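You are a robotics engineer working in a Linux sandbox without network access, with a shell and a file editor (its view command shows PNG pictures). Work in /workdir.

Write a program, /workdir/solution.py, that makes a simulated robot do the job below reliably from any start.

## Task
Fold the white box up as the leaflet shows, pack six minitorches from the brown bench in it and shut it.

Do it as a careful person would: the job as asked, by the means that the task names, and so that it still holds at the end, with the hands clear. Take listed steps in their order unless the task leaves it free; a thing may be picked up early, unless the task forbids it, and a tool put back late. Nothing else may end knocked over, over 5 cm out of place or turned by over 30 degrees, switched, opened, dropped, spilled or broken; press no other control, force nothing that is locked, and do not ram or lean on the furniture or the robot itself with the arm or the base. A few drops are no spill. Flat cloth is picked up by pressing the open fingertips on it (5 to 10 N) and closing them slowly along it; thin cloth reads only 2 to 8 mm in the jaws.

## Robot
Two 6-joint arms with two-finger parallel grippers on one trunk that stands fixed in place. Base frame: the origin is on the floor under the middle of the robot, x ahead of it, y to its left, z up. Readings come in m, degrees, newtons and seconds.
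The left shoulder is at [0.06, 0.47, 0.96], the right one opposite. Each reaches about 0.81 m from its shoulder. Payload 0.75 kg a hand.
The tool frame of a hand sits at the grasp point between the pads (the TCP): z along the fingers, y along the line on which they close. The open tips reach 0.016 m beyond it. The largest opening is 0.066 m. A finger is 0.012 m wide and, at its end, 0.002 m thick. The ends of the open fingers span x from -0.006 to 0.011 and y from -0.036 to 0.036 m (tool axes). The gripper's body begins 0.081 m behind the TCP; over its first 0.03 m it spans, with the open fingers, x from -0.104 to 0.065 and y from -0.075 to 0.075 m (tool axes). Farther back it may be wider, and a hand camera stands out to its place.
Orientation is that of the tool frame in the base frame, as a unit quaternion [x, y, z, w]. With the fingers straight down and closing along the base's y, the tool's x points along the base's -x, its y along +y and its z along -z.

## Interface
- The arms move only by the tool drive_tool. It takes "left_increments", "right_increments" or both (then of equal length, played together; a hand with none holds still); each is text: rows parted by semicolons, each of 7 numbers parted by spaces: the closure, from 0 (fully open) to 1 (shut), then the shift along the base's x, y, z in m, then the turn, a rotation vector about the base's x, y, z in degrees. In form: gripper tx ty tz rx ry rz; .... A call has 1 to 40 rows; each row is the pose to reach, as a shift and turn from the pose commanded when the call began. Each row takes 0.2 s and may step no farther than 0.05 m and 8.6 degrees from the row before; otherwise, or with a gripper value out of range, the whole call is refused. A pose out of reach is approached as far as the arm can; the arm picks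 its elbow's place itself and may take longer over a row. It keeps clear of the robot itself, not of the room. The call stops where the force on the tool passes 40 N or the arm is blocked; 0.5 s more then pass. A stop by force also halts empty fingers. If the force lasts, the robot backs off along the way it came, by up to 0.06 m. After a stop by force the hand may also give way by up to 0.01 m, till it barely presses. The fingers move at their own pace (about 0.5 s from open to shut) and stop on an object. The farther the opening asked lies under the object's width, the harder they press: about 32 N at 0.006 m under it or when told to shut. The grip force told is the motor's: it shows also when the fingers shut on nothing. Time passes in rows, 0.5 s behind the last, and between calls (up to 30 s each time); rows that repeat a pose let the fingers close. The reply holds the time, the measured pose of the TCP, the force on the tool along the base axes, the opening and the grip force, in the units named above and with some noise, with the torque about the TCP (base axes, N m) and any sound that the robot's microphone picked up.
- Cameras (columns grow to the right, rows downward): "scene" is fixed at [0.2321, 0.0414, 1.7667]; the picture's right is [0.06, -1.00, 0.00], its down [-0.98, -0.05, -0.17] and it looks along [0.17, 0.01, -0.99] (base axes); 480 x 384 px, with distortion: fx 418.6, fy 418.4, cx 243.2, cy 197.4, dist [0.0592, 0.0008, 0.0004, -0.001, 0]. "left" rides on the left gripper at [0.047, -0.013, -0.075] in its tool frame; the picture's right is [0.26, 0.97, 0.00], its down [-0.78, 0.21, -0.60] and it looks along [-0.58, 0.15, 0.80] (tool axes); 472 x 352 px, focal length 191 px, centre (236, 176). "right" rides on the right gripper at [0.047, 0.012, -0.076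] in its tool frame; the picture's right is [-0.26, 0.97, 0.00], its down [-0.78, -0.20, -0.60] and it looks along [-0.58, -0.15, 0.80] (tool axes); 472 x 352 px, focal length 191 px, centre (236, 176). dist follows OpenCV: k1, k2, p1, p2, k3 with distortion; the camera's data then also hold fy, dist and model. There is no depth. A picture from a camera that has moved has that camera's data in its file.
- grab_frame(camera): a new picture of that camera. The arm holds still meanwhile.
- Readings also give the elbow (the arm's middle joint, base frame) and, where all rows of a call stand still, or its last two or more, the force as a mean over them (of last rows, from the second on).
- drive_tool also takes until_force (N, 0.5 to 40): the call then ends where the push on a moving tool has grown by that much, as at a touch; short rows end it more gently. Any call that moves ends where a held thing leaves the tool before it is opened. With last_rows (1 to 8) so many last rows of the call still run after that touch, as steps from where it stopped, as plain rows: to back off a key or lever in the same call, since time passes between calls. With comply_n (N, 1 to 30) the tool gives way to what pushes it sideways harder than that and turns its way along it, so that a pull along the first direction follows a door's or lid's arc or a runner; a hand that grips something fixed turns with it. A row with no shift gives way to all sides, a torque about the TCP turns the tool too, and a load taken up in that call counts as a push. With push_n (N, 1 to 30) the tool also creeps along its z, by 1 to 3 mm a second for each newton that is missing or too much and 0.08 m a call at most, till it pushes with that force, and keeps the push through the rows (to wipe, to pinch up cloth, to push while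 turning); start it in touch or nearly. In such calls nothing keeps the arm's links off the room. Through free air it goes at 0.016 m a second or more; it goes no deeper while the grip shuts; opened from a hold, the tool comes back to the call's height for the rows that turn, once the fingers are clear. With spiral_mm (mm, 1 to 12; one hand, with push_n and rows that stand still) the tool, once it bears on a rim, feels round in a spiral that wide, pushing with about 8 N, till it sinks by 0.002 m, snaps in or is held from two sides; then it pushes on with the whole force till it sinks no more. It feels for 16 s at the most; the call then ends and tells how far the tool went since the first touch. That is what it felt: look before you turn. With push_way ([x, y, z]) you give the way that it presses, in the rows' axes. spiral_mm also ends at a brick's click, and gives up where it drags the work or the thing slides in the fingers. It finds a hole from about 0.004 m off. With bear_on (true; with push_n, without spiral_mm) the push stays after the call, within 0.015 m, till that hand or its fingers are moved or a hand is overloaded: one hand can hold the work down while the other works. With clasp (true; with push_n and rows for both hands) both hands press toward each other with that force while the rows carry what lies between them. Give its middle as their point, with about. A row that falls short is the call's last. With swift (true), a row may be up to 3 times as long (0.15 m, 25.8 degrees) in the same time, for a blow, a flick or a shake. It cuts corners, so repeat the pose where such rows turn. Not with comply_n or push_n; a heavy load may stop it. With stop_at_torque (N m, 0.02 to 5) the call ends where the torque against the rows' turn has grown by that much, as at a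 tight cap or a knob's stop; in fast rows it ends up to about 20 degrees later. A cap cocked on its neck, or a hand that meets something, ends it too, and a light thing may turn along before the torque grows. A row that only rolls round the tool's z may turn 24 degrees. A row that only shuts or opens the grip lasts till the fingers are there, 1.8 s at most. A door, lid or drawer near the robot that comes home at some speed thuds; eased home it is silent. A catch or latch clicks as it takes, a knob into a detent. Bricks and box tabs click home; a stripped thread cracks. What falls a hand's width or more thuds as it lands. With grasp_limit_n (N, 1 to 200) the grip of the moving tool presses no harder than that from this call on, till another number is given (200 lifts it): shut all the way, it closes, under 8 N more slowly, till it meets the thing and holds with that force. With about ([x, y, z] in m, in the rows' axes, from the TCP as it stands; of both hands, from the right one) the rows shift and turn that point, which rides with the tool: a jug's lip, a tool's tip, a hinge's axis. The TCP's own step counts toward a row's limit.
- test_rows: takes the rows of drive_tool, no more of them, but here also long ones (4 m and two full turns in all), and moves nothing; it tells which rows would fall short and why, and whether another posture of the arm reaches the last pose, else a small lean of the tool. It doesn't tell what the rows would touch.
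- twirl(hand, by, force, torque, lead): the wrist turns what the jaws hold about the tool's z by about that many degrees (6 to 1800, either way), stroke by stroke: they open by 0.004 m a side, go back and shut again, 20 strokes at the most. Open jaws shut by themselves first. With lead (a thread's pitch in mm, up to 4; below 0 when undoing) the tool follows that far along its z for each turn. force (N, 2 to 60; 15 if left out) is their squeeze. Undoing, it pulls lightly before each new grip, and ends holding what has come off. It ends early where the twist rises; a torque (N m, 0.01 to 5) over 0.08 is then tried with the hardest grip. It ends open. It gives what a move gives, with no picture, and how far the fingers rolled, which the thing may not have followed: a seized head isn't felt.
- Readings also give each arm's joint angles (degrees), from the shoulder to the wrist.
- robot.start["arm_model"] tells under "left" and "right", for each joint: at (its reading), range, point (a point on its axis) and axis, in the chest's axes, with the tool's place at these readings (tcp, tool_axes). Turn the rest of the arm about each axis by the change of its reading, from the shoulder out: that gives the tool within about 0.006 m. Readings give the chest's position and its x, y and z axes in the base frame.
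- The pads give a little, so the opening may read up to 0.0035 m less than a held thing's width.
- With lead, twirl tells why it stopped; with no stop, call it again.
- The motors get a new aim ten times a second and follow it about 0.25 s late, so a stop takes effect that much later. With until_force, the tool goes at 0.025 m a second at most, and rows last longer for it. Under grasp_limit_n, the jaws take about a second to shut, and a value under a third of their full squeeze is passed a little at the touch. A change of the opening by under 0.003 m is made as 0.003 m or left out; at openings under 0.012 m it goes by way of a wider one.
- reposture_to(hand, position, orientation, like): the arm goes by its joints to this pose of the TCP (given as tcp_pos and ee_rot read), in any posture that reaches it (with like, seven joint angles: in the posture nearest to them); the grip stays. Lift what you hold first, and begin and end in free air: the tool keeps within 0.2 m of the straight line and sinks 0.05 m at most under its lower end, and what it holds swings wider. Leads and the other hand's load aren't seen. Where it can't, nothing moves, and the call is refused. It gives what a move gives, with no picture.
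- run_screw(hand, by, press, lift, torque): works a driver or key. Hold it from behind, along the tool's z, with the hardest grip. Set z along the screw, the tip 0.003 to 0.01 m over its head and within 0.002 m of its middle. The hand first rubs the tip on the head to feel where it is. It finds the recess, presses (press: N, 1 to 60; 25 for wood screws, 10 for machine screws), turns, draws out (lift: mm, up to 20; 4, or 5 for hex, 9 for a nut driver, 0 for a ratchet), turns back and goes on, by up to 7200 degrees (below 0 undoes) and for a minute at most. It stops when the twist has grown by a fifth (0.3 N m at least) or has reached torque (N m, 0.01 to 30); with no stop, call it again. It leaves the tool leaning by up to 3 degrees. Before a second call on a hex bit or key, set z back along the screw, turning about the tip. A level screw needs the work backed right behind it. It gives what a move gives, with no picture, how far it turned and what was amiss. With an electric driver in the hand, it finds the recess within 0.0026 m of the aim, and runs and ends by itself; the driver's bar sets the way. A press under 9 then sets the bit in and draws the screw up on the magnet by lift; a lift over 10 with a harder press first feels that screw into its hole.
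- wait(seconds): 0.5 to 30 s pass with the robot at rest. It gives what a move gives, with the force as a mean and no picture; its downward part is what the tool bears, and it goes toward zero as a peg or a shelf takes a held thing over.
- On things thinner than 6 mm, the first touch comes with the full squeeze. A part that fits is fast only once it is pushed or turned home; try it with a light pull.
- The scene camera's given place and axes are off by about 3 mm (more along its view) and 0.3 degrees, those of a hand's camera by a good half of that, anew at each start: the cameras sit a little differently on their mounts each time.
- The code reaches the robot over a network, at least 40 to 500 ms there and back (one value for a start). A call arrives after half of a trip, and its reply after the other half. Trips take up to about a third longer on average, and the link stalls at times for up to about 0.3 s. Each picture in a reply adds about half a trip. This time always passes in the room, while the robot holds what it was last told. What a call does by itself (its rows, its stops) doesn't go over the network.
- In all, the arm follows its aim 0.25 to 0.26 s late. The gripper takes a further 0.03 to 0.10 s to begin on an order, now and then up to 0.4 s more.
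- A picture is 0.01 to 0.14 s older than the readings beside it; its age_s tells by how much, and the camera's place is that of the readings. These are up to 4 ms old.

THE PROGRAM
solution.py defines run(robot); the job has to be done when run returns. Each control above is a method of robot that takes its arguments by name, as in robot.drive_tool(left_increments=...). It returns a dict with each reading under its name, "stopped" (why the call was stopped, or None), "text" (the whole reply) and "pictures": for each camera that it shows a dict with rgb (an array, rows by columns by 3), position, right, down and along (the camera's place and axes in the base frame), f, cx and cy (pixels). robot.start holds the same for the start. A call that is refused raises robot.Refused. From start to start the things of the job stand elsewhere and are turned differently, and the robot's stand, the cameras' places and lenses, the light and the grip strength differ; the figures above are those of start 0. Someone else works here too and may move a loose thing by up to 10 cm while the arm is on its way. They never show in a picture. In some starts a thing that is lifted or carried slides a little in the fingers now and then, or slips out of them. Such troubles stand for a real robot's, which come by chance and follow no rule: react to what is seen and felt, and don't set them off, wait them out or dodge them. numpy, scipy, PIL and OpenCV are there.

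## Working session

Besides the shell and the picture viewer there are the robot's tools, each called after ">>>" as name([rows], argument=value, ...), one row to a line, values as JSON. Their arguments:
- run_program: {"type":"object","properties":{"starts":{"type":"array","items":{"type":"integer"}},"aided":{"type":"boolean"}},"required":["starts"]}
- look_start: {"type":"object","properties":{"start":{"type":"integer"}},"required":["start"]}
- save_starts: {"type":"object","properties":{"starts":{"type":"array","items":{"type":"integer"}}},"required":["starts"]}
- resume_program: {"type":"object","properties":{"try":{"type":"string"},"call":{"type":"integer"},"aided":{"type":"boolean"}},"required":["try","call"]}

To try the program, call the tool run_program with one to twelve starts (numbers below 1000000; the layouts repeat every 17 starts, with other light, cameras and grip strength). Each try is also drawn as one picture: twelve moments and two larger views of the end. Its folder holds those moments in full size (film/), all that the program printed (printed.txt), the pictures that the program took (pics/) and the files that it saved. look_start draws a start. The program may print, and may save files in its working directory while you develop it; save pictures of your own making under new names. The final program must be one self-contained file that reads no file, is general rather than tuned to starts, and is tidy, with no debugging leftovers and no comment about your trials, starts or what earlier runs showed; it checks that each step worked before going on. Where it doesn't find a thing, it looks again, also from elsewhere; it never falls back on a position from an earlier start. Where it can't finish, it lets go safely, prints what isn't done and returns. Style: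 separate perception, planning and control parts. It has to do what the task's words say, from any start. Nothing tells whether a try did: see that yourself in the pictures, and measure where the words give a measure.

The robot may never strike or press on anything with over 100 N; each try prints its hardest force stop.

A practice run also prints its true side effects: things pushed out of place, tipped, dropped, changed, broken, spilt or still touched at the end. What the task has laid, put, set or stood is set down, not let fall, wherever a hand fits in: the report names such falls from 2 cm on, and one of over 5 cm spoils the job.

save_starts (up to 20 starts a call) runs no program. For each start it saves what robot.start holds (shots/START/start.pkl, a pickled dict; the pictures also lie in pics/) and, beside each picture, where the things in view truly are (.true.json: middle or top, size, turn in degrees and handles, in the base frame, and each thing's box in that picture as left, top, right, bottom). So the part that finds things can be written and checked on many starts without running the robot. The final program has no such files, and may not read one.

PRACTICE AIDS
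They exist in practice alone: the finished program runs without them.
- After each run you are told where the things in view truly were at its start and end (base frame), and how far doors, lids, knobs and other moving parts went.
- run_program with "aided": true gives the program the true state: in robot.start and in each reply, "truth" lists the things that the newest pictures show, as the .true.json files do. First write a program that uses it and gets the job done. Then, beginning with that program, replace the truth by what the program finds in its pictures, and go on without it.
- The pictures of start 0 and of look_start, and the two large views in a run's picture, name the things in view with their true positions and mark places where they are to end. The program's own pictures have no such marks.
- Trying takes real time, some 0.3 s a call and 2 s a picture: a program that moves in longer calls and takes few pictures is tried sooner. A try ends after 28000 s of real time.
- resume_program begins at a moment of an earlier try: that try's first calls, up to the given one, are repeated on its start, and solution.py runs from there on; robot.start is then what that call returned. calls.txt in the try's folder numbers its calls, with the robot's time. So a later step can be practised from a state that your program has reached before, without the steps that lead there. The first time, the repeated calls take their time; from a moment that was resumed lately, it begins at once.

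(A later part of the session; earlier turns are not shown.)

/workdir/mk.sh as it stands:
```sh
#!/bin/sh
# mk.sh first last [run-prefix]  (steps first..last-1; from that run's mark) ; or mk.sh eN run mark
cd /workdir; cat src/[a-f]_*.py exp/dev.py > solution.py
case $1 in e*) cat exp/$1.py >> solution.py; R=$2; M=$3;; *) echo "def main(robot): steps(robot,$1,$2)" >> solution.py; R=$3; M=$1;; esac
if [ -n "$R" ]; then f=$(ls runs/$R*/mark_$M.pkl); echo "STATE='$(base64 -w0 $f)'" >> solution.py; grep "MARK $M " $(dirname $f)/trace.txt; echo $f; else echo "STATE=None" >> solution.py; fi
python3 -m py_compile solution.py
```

```bash
cd /workdir && sed -n 400,800p src/e_job.py
```

```text
        self.belief.suspect(self.ROLLED, self.CURLED)

    def press_ridge(self):
        rig, box = self.rig, self.box()

        def way(option):
            return [station(box, (0, -81, height), hand_axes(0, *option), gap=0, push=DOWN * press, step=step, dwell=dwell)
                    for height, press, step, dwell in ((80, 0, SWING, 0), (62, 0, 8, 0), (53, 22, 4, 10), (53, 0, 4, 0), (80, 0, 30, 0))]

        stations = way(choose(self.belief, "right", list(itertools.product((8, 16, 24, 32), (0,), (1, -1))), way, self.obstacles("right"),
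                              lambda option: option[0] / 30))
        rig.go("right", *stations[:2])
        rig.settle("right")
        rig.go("right", *stations[2:])

    # ---- lid, wings and flap

    def take_front(self):
        """Take the rolled wall with the right hand; gives that grip, by the box's pose."""
        self.belief.expect({name: 89.7 for name in (*self.ROLLED, *SIDES, "near front ear", "far front ear")}, 0.01)
        self.bring_box(ROLL_PLACE)
        option = choose(self.belief, "right", list(itertools.product((-10, -40), (-10, -20, -30), (1, -1))),
                        lambda option: [front_grip(self.box(), *option)], self.obstacles("right"),
                        lambda option: -option[1] / 60 - option[0] / 100)

        def grip(box, **how):
            return front_grip(box, *option, **how)

        def way():
            box = self.box()
            return [drawn_back(grip(box), 75, 34), drawn_back(grip(box), 0, 34, 12), grip(box, gap=0, dwell=3)]

        self.grasp("right", self.approach("right", way), "front wall", 6, 12)
        return grip

    def raise_lid(self):
        """Tip the box to get a finger under the flap, and swing the back wall up by it."""
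        rig, front = self.rig, self.take_front()
        box = self.box()

        def way(option):
            def at(*angles, **how):
                return under_flap(box, *option, *angles, **how)
            return [at(0, along=348, height=130), at(0, along=348, height=12), at(0, height=12, step=10),
                    *[at(back) for back in (12, 25, 40, 55, 70, 85)], at(91, 10), at(91, 18, dwell=12), at(85, 10), at(70, 8), at(52, 8)]

        stations = way(choose(self.belief, "left", list(itertools.product((0, -12, 12), (1, -1))), way, self.obstacles("left"),
                              lambda option: abs(option[0]) / 30))
        self.fly("left", stations[0])
        self.belief.suspect({"back": 38, "lid": 7}, {"back": 0, "lid": 0}, {"back": 20, "lid": 4})
        rig.go("right", front(tipped(box, 14, "front"), push=2 * DOWN, step=10))
        self.tell("tipped")  #dev
        self.check_grip("right", "front wall", 6, 12)
        rig.go("left", *stations[1:3])
        rig.move(left=stations[3:4], right=[front(box, push=2 * DOWN, step=10), front(box, push=8 * DOWN)])
        rig.go("left", *stations[4:-3])
        self.tell("up")  #dev
        rig.go("left", *stations[-3:], drawn_back(stations[-1], 70))
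        self.release("right")

    def bend(self, name, grip, options, cost, most):
        """Turn the box so that a wing or the flap is within reach, take that by its edge and overbend it.

        An option is (the box's turn, the hand's tilt, its flip); grip(box, angles, tilt, flip) gives the station that holds.
        """
        rig, belief, front = self.rig, self.belief, self.take_front()
        rest = belief.angles()

        def place(option):
            return ROLL_PLACE @ pose(R=turn(UP, option[0]))

        def way(option):
            def at(degrees, **how):
                return grip(place(option), {**rest, name: degrees}, *option[1:], **how)

            now = rest[name]
            return [drawn_back(at(now), 55, 60), drawn_back(at(now), 20), at(now, step=15), at(now, gap=14), at(now, gap=0, dwell=3),
                    *[at(degrees) for degrees in range(int(now) + 20, most, 20)], at(most, dwell=15),
                    *[at(share * most) for share in (0.85, 0.7, 0.55)]]

        option = choose(belief, "left", options, way, lambda option: rim_points(unfold(rest, place(option)), ("flap",)), cost)
        goal = place(option)
        rig.go("right", front(self.box()), front(goal, step=15), front(goal, push=8 * DOWN))
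        belief.place_box(goal, 4 * MM)
        stations = way(option)
        self.fly("left", stations[0])
        rig.go("left", stations[1])
        rig.settle("left")
        self.grasp("left", stations[2:5], name)
        belief.suspect(*[{name: share * most} for share in (0.55, 0.36, 0.18, 0)])
        rig.go("left", *stations[5:-3])
        self.tell("bent")  #dev
        self.check_grip("left", name)
        rig.go("left", *stations[-3:])
        self.release("left", 24, 60)
        belief.expect({name: 0.55 * most}, 3)
        for other, sigma in (("back", 3), ("lid", 3), ("flap", 7)):
            belief.expect({other: belief.angle(other)}, sigma)
        rig.go("right", front(goal), front(ROLL_PLACE, step=15))
        belief.place_box(ROLL_PLACE, 4 * MM)
        self.release("right")

    def fold_wing(self, name):
        turns = (3, 7) if name == "far wing" else (-11, -14, -17, -20)
        self.bend(name, functools.partial(wing_grip, name), list(itertools.product(turns, (24, 29), (1, -1))),
                  lambda option: abs(option[0]) / 10 + abs(option[1] - 29) / 10, 163)

    def fold_flap(self):
        self.bend("flap", flap_grip, list(itertools.product((0,), (0, 10, 20), (1, -1))), lambda option: option[1] / 40, 125)


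class Packing(Skills):
    """Moves the torches: out of the way of the folding, and into the box."""

    def __init__(self, rig):
        super().__init__(rig)
        self.laid = []

    def is_inside(self, torch):
        return (np.abs(carry(inverse(self.box()), torch[:3, 3])[:2]) < [0.1, 0.083]).all()

    def torches_in(self, view):
        found = find_torches(view, self.belief.camera(view, self.rig.q()))
        return [(T, whole) for T, whole in found if np.linalg.norm(T[:2, 3] - [0.4, 0]) < 0.5]

    def loose_torches(self, count):
        """The torches on the bench, from one lookout after another till so many show whole."""
        best = []
        for lookout in TORCH_LOOKOUTS:
            found = [(T, whole) for T, whole in self.torches_in(self.view_from(*lookout)) if not self.is_inside(T)]
            best = max(best, found, key=lambda found: sum(1 + whole for _, whole in found))
            if sum(whole for _, whole in best) >= count:
                break
        return [T for T, _ in best]

    def packed_torches(self):
        view = self.view_from(*OVER_BOX)
        if not self.belief.follow(view, self.rig.q(), self.rig.gaps()):
            self.survey()
        return [pose([0, 0, CARD]) @ T for T, _ in self.torches_in(view) if self.is_inside(T)]

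    def pick(self, side, torch, hold, lean):
        """Grip a torch; gives where it lay, or None if the hand is empty and clear again."""
        rig = self.rig
        hover = torch_grip(torch, *hold, lean, HOVER, gap=66)
        self.fly(side, hover)
        near = [(not whole, k, T) for k, (T, whole) in enumerate(self.torches_in(rig.picture(side))) if is_near(T, torch, 0.025, 20)]
        if not near:
            print("! not seen")  #dev
            return None
        seen = lying(*min(near)[2][:2, 3], heading(min(near)[2]), torch[2, 3])
        torch = min((seen, seen @ HALF_TURN), key=lambda T: angle_between(T, torch))
        rig.go(side, torch_grip(torch, *hold, lean, 24, gap=44))
        rig.settle(side, within=1.5 * MM)
        rig.go(side, torch_grip(torch, *hold, lean, step=10), torch_grip(torch, *hold, lean, gap=0, dwell=1), grasp_limit_n=200)
        self.tell("gripped %s %s %s" % (hold, lean, min(near)[0]))  #dev
        if 0.014 < rig.arms[side].gap < 0.034:
            return torch
        rig.go(side, torch_grip(torch, *hold, lean, gap=44), hover)
        return None

    def lay(self, side, target, hold, lean):
        rig, gap = self.rig, self.rig.arms[side].gap / MM + 9
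        rig.settle(side, within=1.5 * MM)
        rig.go(side, torch_grip(target, *hold, lean, 8, step=15), torch_grip(target, *hold, lean, -1, step=4, dwell=1),
               torch_grip(target, *hold, lean, -1, gap=gap, dwell=2))
        self.tell("laid")  #dev
        rig.go(side, torch_grip(target, *hold, lean, HOVER + 15, step=15))

    def transfer(self, side, torch, plan):
        """Take up a torch and lay it on its target; where the way is barred, it is put back."""
        rig, (hold, lean, target, last_lean), box = self.rig, plan, self.box()
        torch = self.pick(side, torch, hold, lean)
        if torch is None:
            return
        self.laid = [T for T in self.laid if not is_near(box @ T, torch, 0.02, 90)]
        height = 27 if self.is_inside(target) == self.is_inside(torch) else 64
        try:
            rig.go(side, torch_grip(torch, *hold, lean, height, step=15), torch_grip(target, *hold, last_lean, height, step=25), unbroken=True)
            self.tell("carried")  #dev
            if rig.arms[side].gap < 0.012:
                rig.go(side, drawn_back(Station(rig.tool(side)), 60))
                return
            if height > 50:
                self.sight(side)
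                target = self.box() @ inverse(box) @ target
            rig.go(side, torch_grip(target, *hold, last_lean, height))
        except rig.troubles:
            if rig.arms[side].gap > 0.012:
                rig.go(side, torch_grip(torch, *hold, lean, height, step=25))
                self.lay(side, torch, hold, lean)
            raise
        self.lay(side, target, hold, last_lean)
        if self.is_inside(target):
            self.laid.append(inverse(self.box()) @ target)

    def move(self, torch, targets, points):
        """Try to lay a torch on the best of some targets; gives False if neither hand has a way to."""
        for side in HANDS if any(map(self.is_inside, targets)) else HANDS[::-1]:
            plan = plan_transfer(self.belief, side, torch, targets, points)
            if plan:
                self.fly(other_hand(side), PARK[other_hand(side)])
                self.transfer(side, torch, plan)
                return True
        return False

    def points_without(self, torch, torches):
        return np.vstack([rim_points(self.belief.frames()), torch_points([T for T in torches if T is not torch])])

    def in_the_way(self, torches):
        """The torches that lie where the box is folded."""
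        return [T for T in torches if (carry(T, TORCH.corners)[:, :2] * [-1, 1] > [-0.5, ROLL_PLACE[1, 3] - 0.126]).all(1).any()]

    def make_room(self):
        for _ in range(TORCHES + TRIES):
            torches = self.loose_torches(TORCHES)
            if not self.in_the_way(torches):
                return
            torch = self.in_the_way(torches)[0]
            points = self.points_without(torch, torches)
            spots = free_spots(np.arange(0.31, 0.58, 0.02), np.arange(-0.06, -0.21, -0.02), points)
            spots.sort(key=lambda T: np.linalg.norm((T - torch)[:2, 3]))
            if not self.move(torch, spots[:24:2], points):
                raise Trouble("a torch lies in the way and cannot be put aside")
        raise Trouble("a torch still lies in the way")

    def pack_one(self, torch, place, points):
        """Take a torch to a place in the box or, if no one hand reaches both, to the bench's middle; gives False if there is no way."""
        if self.move(torch, [place], points):
            return True
        spots = free_spots((0.37, 0.33, 0.41, 0.3), (-0.02, -0.05, 0.0, -0.08), points)
        relays = (T for T in spots if not is_near(T, torch, 0.02, 20) and plan_transfer(self.belief, "left", T, [place], points))
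        return self.move(torch, list(itertools.islice(relays, 8)), points)

    def pack(self):
        """Fill the places from the back; a torch that lies askew in the box, or has fallen into it, is laid again."""
        relays = 0
        for _ in range(4 * TORCHES):
            self.bring_box(ROLL_PLACE)
            packed = self.packed_torches()
            places = [self.box() @ place for place in PLACES]
            askew = [T for T in packed if not any(is_near(T, self.box() @ spot, 0.011, 14) for spot in self.laid) and relays < TORCHES]
            loose = self.loose_torches(TORCHES - len(packed)) if len(packed) < TORCHES else []
            print("torches", [tuple(np.round([*carry(inverse(self.box()), T[:3, 3])[:2] * 1000, (np.degrees(heading(inverse(self.box()) @ T)) + 90) % 180 - 90]).astype(int).tolist()) for T in packed + loose])  #dev
            for torch in askew + sorted(loose, key=lambda T: np.linalg.norm((T - places[0])[:2, 3])):
                taken = torch_points([T for T in packed if T is not torch])
                free = [place for place in places if is_free(place, taken, [0.038, 0.017])]
                free = free or sorted(places, key=lambda place: -min(np.linalg.norm((T - place)[:2, 3]) for T in packed if T is not torch))
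                if self.pack_one(torch, free[0], self.points_without(torch, packed + loose)):
                    relays += self.is_inside(torch)
                    break
            else:
                if len(packed) >= TORCHES:
                    return
                raise Trouble("%d torches are packed, and no other is seen within reach" % len(packed))
        raise Trouble("the torches do not all stay in the box")


class Shutting(Skills):
    """The last step of the leaflet."""

    SHUT = {"back": 88, "lid": 92}
    AJAR = [{"back": 50, "lid": 45}, {"back": 52, "lid": 58}, {"back": 45, "lid": 25}, {"back": 31, "lid": 2}, {"back": 86, "lid": 82}]

    def slope(self):
        """By how many degrees the lid stands off level."""
        return 180 - self.belief.angle("back") - self.belief.angle("lid")

    def is_shut(self):
        return abs(self.belief.angle("back") - 90) < 8 and abs(self.slope()) < 4.5

    def lay_lid_over(self):
        """While the right hand keeps the box in place, the left brings the lid half down and stays behind the back wall."""
        rig, belief = self.rig, self.belief

        def hook(flip):
            box = self.box()
            return [horn(box, flip, -60, 30, 40), horn(box, flip, -15, 8, 40), horn(box, flip, 8, 6, 40, step=8),
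                    horn(box, flip, 8, 0, 20, push=4 * DOWN, step=4, dwell=2)]

        def push(flip):
            box = self.box()
            if belief.angle("lid") < 20:
                under = on_lid(box, flip, belief.angle("back"), belief.angle("lid"), 145, 24)
                way = [shifted(under, [0, 55, 10]), under,
                       *[on_lid(box, flip, *at, step=12) for at in ((68, 11, 120), (88, 15, 110), (90, 30, 80), (90, 45, 54))],
                       behind_lid(box, flip, 16, 44, 42, 66)]
            else:
                way = [behind_lid(box, flip, 60, 34, 42, 0), behind_lid(box, flip, 5, 36, 42, 0, step=8),
                       behind_lid(box, flip, 5, 40, 42, 64)]
            return [shifted(way[0], [0, 15, 40], 0), *way, behind_lid(box, flip, 4, 40, 40, 64, step=4, push=2 * DOWN, dwell=2)]

        right = max((1, -1), key=lambda flip: room_along(belief.chains["right"], hook(flip)))
        left = max((1, -1), key=lambda flip: room_along(belief.chains["left"], push(flip)))
        self.fly("left", push(left)[0])
        rig.go("right", *self.approach("right", lambda: hook(right)))
        self.tell("horn")  #dev
        along = self.box()[:3, 1]
        belief.shift_box(along * np.clip(rig.error("right") @ along, -4 * MM, 4 * MM))
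        box, stations = self.box(), push(left)
        belief.suspect(*self.AJAR, self.SHUT)
        rig.go("left", *stations[:-1])
        self.tell("up")  #dev
        rig.go("right", horn(box, right, 8, 0, 30), horn(box, right, -45, 5, 30, step=12), horn(box, right, -70, 50, 64))
        rig.go("left", stations[-1])
        self.tell("behind")  #dev
        return left, right

    def tuck_flap(self):
        """The right hand takes the lid's edge between two fingertips and bends the flap in behind the inner wall."""
        if self.belief.angle("lid") < 20:
            self.bring_box(ROLL_PLACE)
        rig, (left, flip) = self.rig, self.lay_lid_over()
        box = self.box()
        along, first = box[:3, 1], near_edge(box, flip, 45, 30, 64, step=15)
        rig.go("right", shifted(first, [0, -45, 35]), first,
               *[near_edge(box, flip, lid, lean, 64, step=8) for lid, lean in ((55, 26), (65, 22), (73, 19))])
        self.tell("low")  #dev
        rig.go("right", round_edge(box, flip, 73, 69, 22, step=5), round_edge(box, flip, 74, 90, 22, step=4, push=1.5 * along))
        for beyond in (6, 12, 18):
            there = box @ pose([0, beyond * MM, 0])
            rig.go("right", round_edge(there, flip, 74, 112, 21, step=4, push=3 * along, dwell=2))
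            self.tell("pushed")  #dev
            rig.go("right", round_edge(there, flip, 80, 112, 17, step=4, push=3 * along + DOWN, dwell=2))
            self.tell("in")  #dev
            if rig.error("right")[2] < 5.5 * MM:
                break
        else:
            raise Trouble("the flap does not go in")
        rig.go("right", near_edge(box, flip, 80, 20, 28, step=4, push=DOWN), near_edge(box, flip, 81, 12, 52, step=4, push=DOWN, dwell=1))
        return flip

    def shut(self):
        """Press the lid down; the height at which the fingertip comes to rest tells whether it is home."""
        rig = self.rig
        if self.slope() > 15:
            flip = self.tuck_flap()
        else:
            flip = max((1, -1), key=lambda flip: room_along(self.belief.chains["right"], [near_edge(self.box(), flip, 90, 12, 52)]))
            self.fly("right", near_edge(self.box(), flip, 75, 12, 52, 14, 20))
        box = self.box()
        rig.go("right", near_edge(box, flip, 90, 12, 52, 14, step=3), near_edge(box, flip, 90, 12, 52, 14, push=5 * DOWN, dwell=4))
        self.tell("pressed")  #dev
        if rig.error("right")[2] < 2 * MM:
            self.belief.suspect(self.SHUT, *self.AJAR[:-1])
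        else:
            self.belief.suspect(*self.AJAR[::-1])
        if rig.tool("left")[2, 3] < BENCH + 0.15:
            rig.go("left", shifted(Station(rig.aimed("left")), [0, 26, 30]), shifted(Station(rig.aimed("left")), [0, 106, 90]))
        rig.go("right", near_edge(box, flip, 90, 12, 52, 14), near_edge(box, flip, 90, 12, 52, 14, 40, step=3),
               shifted(near_edge(box, flip, 90, 30, 66), [0, -70, 60]))
        self.belief.loosen_box(4 * MM)
        for lookout in (OVER_BOX, BOX_LOOKOUTS[-1]):
            self.belief.follow(self.view_from(*lookout), rig.q(), rig.gaps())


def steps_of(rig):
    """The steps of the job in their order: what it is, how it is done, and how it shows to be done."""
    folding, packing, shutting = Folding(rig), Packing(rig), Shutting(rig)

    def folded(name, least):
        return lambda: rig.belief.angle(name) > least

    make_room = ("make room for the box", packing.make_room, lambda: True)
    return [make_room, ("fold up the side walls", folding.fold_sides, lambda: not folding.flat_sides()),
            *[("fold in the " + name, functools.partial(folding.fold_ear, name), folded(name, 60))
              for name in ("far back ear", "far front ear", "near back ear", "near front ear")],
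            make_room, ("fold up the front wall", folding.raise_front, folded("front", 27)),
            ("roll the inner wall in", folding.roll_front, folding.is_rolled),
            ("raise the back wall and the lid", folding.raise_lid, folded("back", 27)),
            *[("fold in the " + name, functools.partial(folding.fold_wing, name), folded(name, 78)) for name in ("far wing", "near wing")],
            ("fold in the flap", folding.fold_flap, folded("flap", 55)),
            ("pack six torches", packing.pack, lambda: True), ("shut the box", shutting.shut, shutting.is_shut)]


def run(robot):
    rig = Rig(robot)
    skills, steps = Skills(rig), steps_of(rig)
    try:
        skills.begin()
        while steps:
            skills.carry_out(*steps[0])
            del steps[0]
        print("The box is folded, packed and shut.")
    except rig.troubles as trouble:
        print("Giving up: %s. Not done: %s." % (trouble, "; ".join(step[0] for step in steps)))
        skills.back_off()
    for side in HANDS:
        try:
            skills.fly(side, PARK[side])
        except rig.troubles as trouble:
            print("The %s hand is not parked: %s." % (side, trouble))
```

```bash
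cd /workdir && sed -n 44,160p src/b_see.py
```

```text
        seen = (pixels - self.centre) / self.focal
        xy = seen.copy()
        for _ in range(4 if self.dist.any() else 0):
            xy += seen - self._distort(xy)
        return np.concatenate([xy, np.ones_like(xy[..., :1])], -1) @ camera[:3, :3].T

    def holds(self, pixels, margin=3):
        return ((pixels > margin) & (pixels < np.array(self.rgb.shape[1::-1]) - margin)).all(-1)

    def colours(self, pixels):
        at = [pixels[..., 1] - 0.5, pixels[..., 0] - 0.5]
        return np.stack([map_coordinates(self.rgb[..., c], at, order=1, cval=np.nan) for c in range(3)], -1)

    def steps(self, pixels, normals, radius, level, allowed):
        """Along each normal, the offset of the best fall of a level; NaN where there is none.

        allowed(inner, outer) rates the colours on the two sides of a fall.
        """
        offsets = np.arange(-radius - 2.5, radius + 2.6, 0.5)
        colours = self.colours(pixels[:, None] + normals[:, None] * offsets[:, None])
        values = level(colours)
        fall = (values[:, 3:-7] - values[:, 7:-3]) * allowed(colours[:, :-10], colours[:, 10:])
        fall = np.nan_to_num(fall) * (1 - 0.4 * (offsets[5:-5] / radius) ** 2)
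        best = fall.argmax(1)
        rows = np.arange(len(best))
        profile = values[rows[:, None], best[:, None] + np.arange(11)]
        drop = profile[:, :1] - profile[:, -1:]
        share = np.clip((profile - profile[:, -1:]) / np.where(np.abs(drop) < 1, 1, drop), -0.2, 1.2)
        found = offsets[best] + 0.5 * (share.sum(1) - 0.5)
        good = (fall[rows, best] > 14) & (best > 0) & (best < fall.shape[1] - 1)
        return np.where(good, found, np.nan)


def robust_fit(misfit, x, information, centre, scale, sigma, rounds=4):
    """Gauss-Newton steps on misfits with outliers, under a Gaussian prior; gives x and what the data told."""
    for _ in range(rounds):
        r = misfit(x)
        J = np.column_stack([(misfit(x + 1e-5 * e) - r) / 1e-5 for e in np.eye(len(x))])
        weight = 1 / (1 + (r / scale) ** 2) / sigma ** 2
        told = J.T @ (J * weight[:, None])
        x = x - np.linalg.solve(told + information, J.T @ (weight * r) + information @ (x - centre))
    return x, told


# Edges of an open finger in the tool's frame: the two ends, and a point on the solid side.
FINGER_EDGES = np.array([[[-2.9, 33.55, 15.3], [-25.9, 39.8, -49.65], [4, 37, -20]],
                         [[7.65, 37.9, 14.6], [18.35, 58.4, -36.3], [4, 37, -20]],
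                         [[7.9, 41.05, -55.35], [18.4, 41.3, -55.2], [15, 41, -65]],
                         [[12.9, 40.4, -46.5], [18.5, 41.35, -52.45], [25, 40, -45]],
                         [[1.0, 33.35, 16.9], [5.5, 33.45, 17.1], [3, 33, 0]]]) * MM


def find_mount(view):
    """How a hand's camera truly sits on the tool, from the edges of the open fingers in its picture."""
    shares = np.linspace(0.05, 0.95, 14)[:, None]
    edges = np.concatenate([FINGER_EDGES, FINGER_EDGES * [1, -1, 1]])
    points = np.concatenate([a + shares * (b - a) for a, b, _ in edges])
    information = np.diag(1 / np.array([1.5 * MM] * 3 + [0.0025] * 3) ** 2)
    x = np.zeros(6)
    for radius in (14, 8, 4, 3):
        camera = MOUNT[view.name] @ nudge(x)
        a, b, solid = np.moveaxis(view.pixels(camera, edges), 1, 0)
        normals = (b - a)[:, ::-1] * [1, -1] / np.linalg.norm(b - a, axis=1)[:, None]
        normals = np.repeat(normals * np.sign((normals * (solid - a)).sum(1))[:, None], len(shares), 0)
        pixels = view.pixels(camera, points)
        found = view.steps(pixels, normals, radius, lambda c: c.max(-1),
                           lambda inner, outer: (outer.max(-1) < 70) & (inner.max(-1) > outer.max(-1) + 30))
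        good = np.isfinite(found)
        seen = pixels[good] + normals[good] * found[good, None]
        x, _ = robust_fit(
            lambda x: ((view.pixels(MOUNT[view.name] @ nudge(x), points[good]) - seen) * normals[good]).sum(1),
            x, information, np.zeros(6), radius / 6, 1.0)
    return MOUNT[view.name] @ nudge(x)


def first_hits(bodies, origin, rays):
    """For each ray, the index of the first of the placed solids that it meets (-1: none), and how far off."""
    depths = []
    for solid, frame in bodies:
        depths.append(solid.hit(carry(inverse(frame), origin), rays @ frame[:3, :3]))
    depths = np.array(depths)
    nearest = depths.min(0)
    return np.where(np.isfinite(nearest), depths.argmin(0), -1), nearest


def box_outline(view, camera, frames, screens):
    """Points where a white face of the box ends, against the background or against its own brown cut edge.

    Gives their panels' indices, their places on the flat blank, their pixels, the outward normals there, and by how many
    pixels each may be off.
    """
    names, eye = list(PANELS), camera[:3, 3]
    owner = np.concatenate([np.full(len(PANELS[n].rim), k) for k, n in enumerate(names)])
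    flat = np.concatenate([PANELS[n].rim for n in names])
    points = np.concatenate([carry(frames[n], PANELS[n].rim) for n in names])
    along = np.concatenate([PANELS[n].rim_along @ frames[n][:3, :3].T for n in names])
    pixels = view.pixels(camera, points)
    depth = carry(inverse(camera), points)[:, 2]
    tangents = view.pixels(camera, points + along * MM) - pixels
    length = np.linalg.norm(tangents, axis=1)
    keep = view.holds(pixels) & (depth > 0.02) & (length > 0.25 * view.focal[0] * MM / np.maximum(depth, 0.02))
    owner, flat, pixels, depth, cut = owner[keep], flat[keep], pixels[keep], depth[keep], IS_CUT[keep]
    normals = tangents[keep, ::-1] * [1, -1] / length[keep, None]
    bodies = [(PANELS[n].solid, frames[n]) for n in names] + screens
    placed = np.array([frame for _, frame in bodies])

    def meets(offset):
        rays = view.rays(camera, pixels + normals * offset)
        index, far = first_hits(bodies, eye, rays)
        inside = ((eye + rays * np.nan_to_num(far, posinf=0)[:, None] - placed[index, :3, 3]) * placed[index, :3, 2]).sum(1)
        return np.where(cut & (index < len(names)) & (np.abs(inside - CARD / 2) < CARD / 2 - 1e-6), -1, index)

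    normals = normals * np.where(meets(0.05) == owner, -1, 1)[:, None]
    keep = (meets(-0.05) == owner) & (meets(0.05) < 0) & (meets(1.5) < 0) & (meets(3) < 0)
    inner = meets(-2.5)
    keep &= (inner >= 0) & (inner < len(names))
    return owner[keep], flat[keep], pixels[keep], normals[keep], np.hypot(0.9, view.focal[0] * 0.9 * MM / depth[keep])
```

```bash
cd /workdir && ./mk.sh 0 99 && df -h /workdir | tail -1 && du -sh runs
```

```text
/dev/vda        252G  3.2G   78G   4% /
1.7G	runs
```

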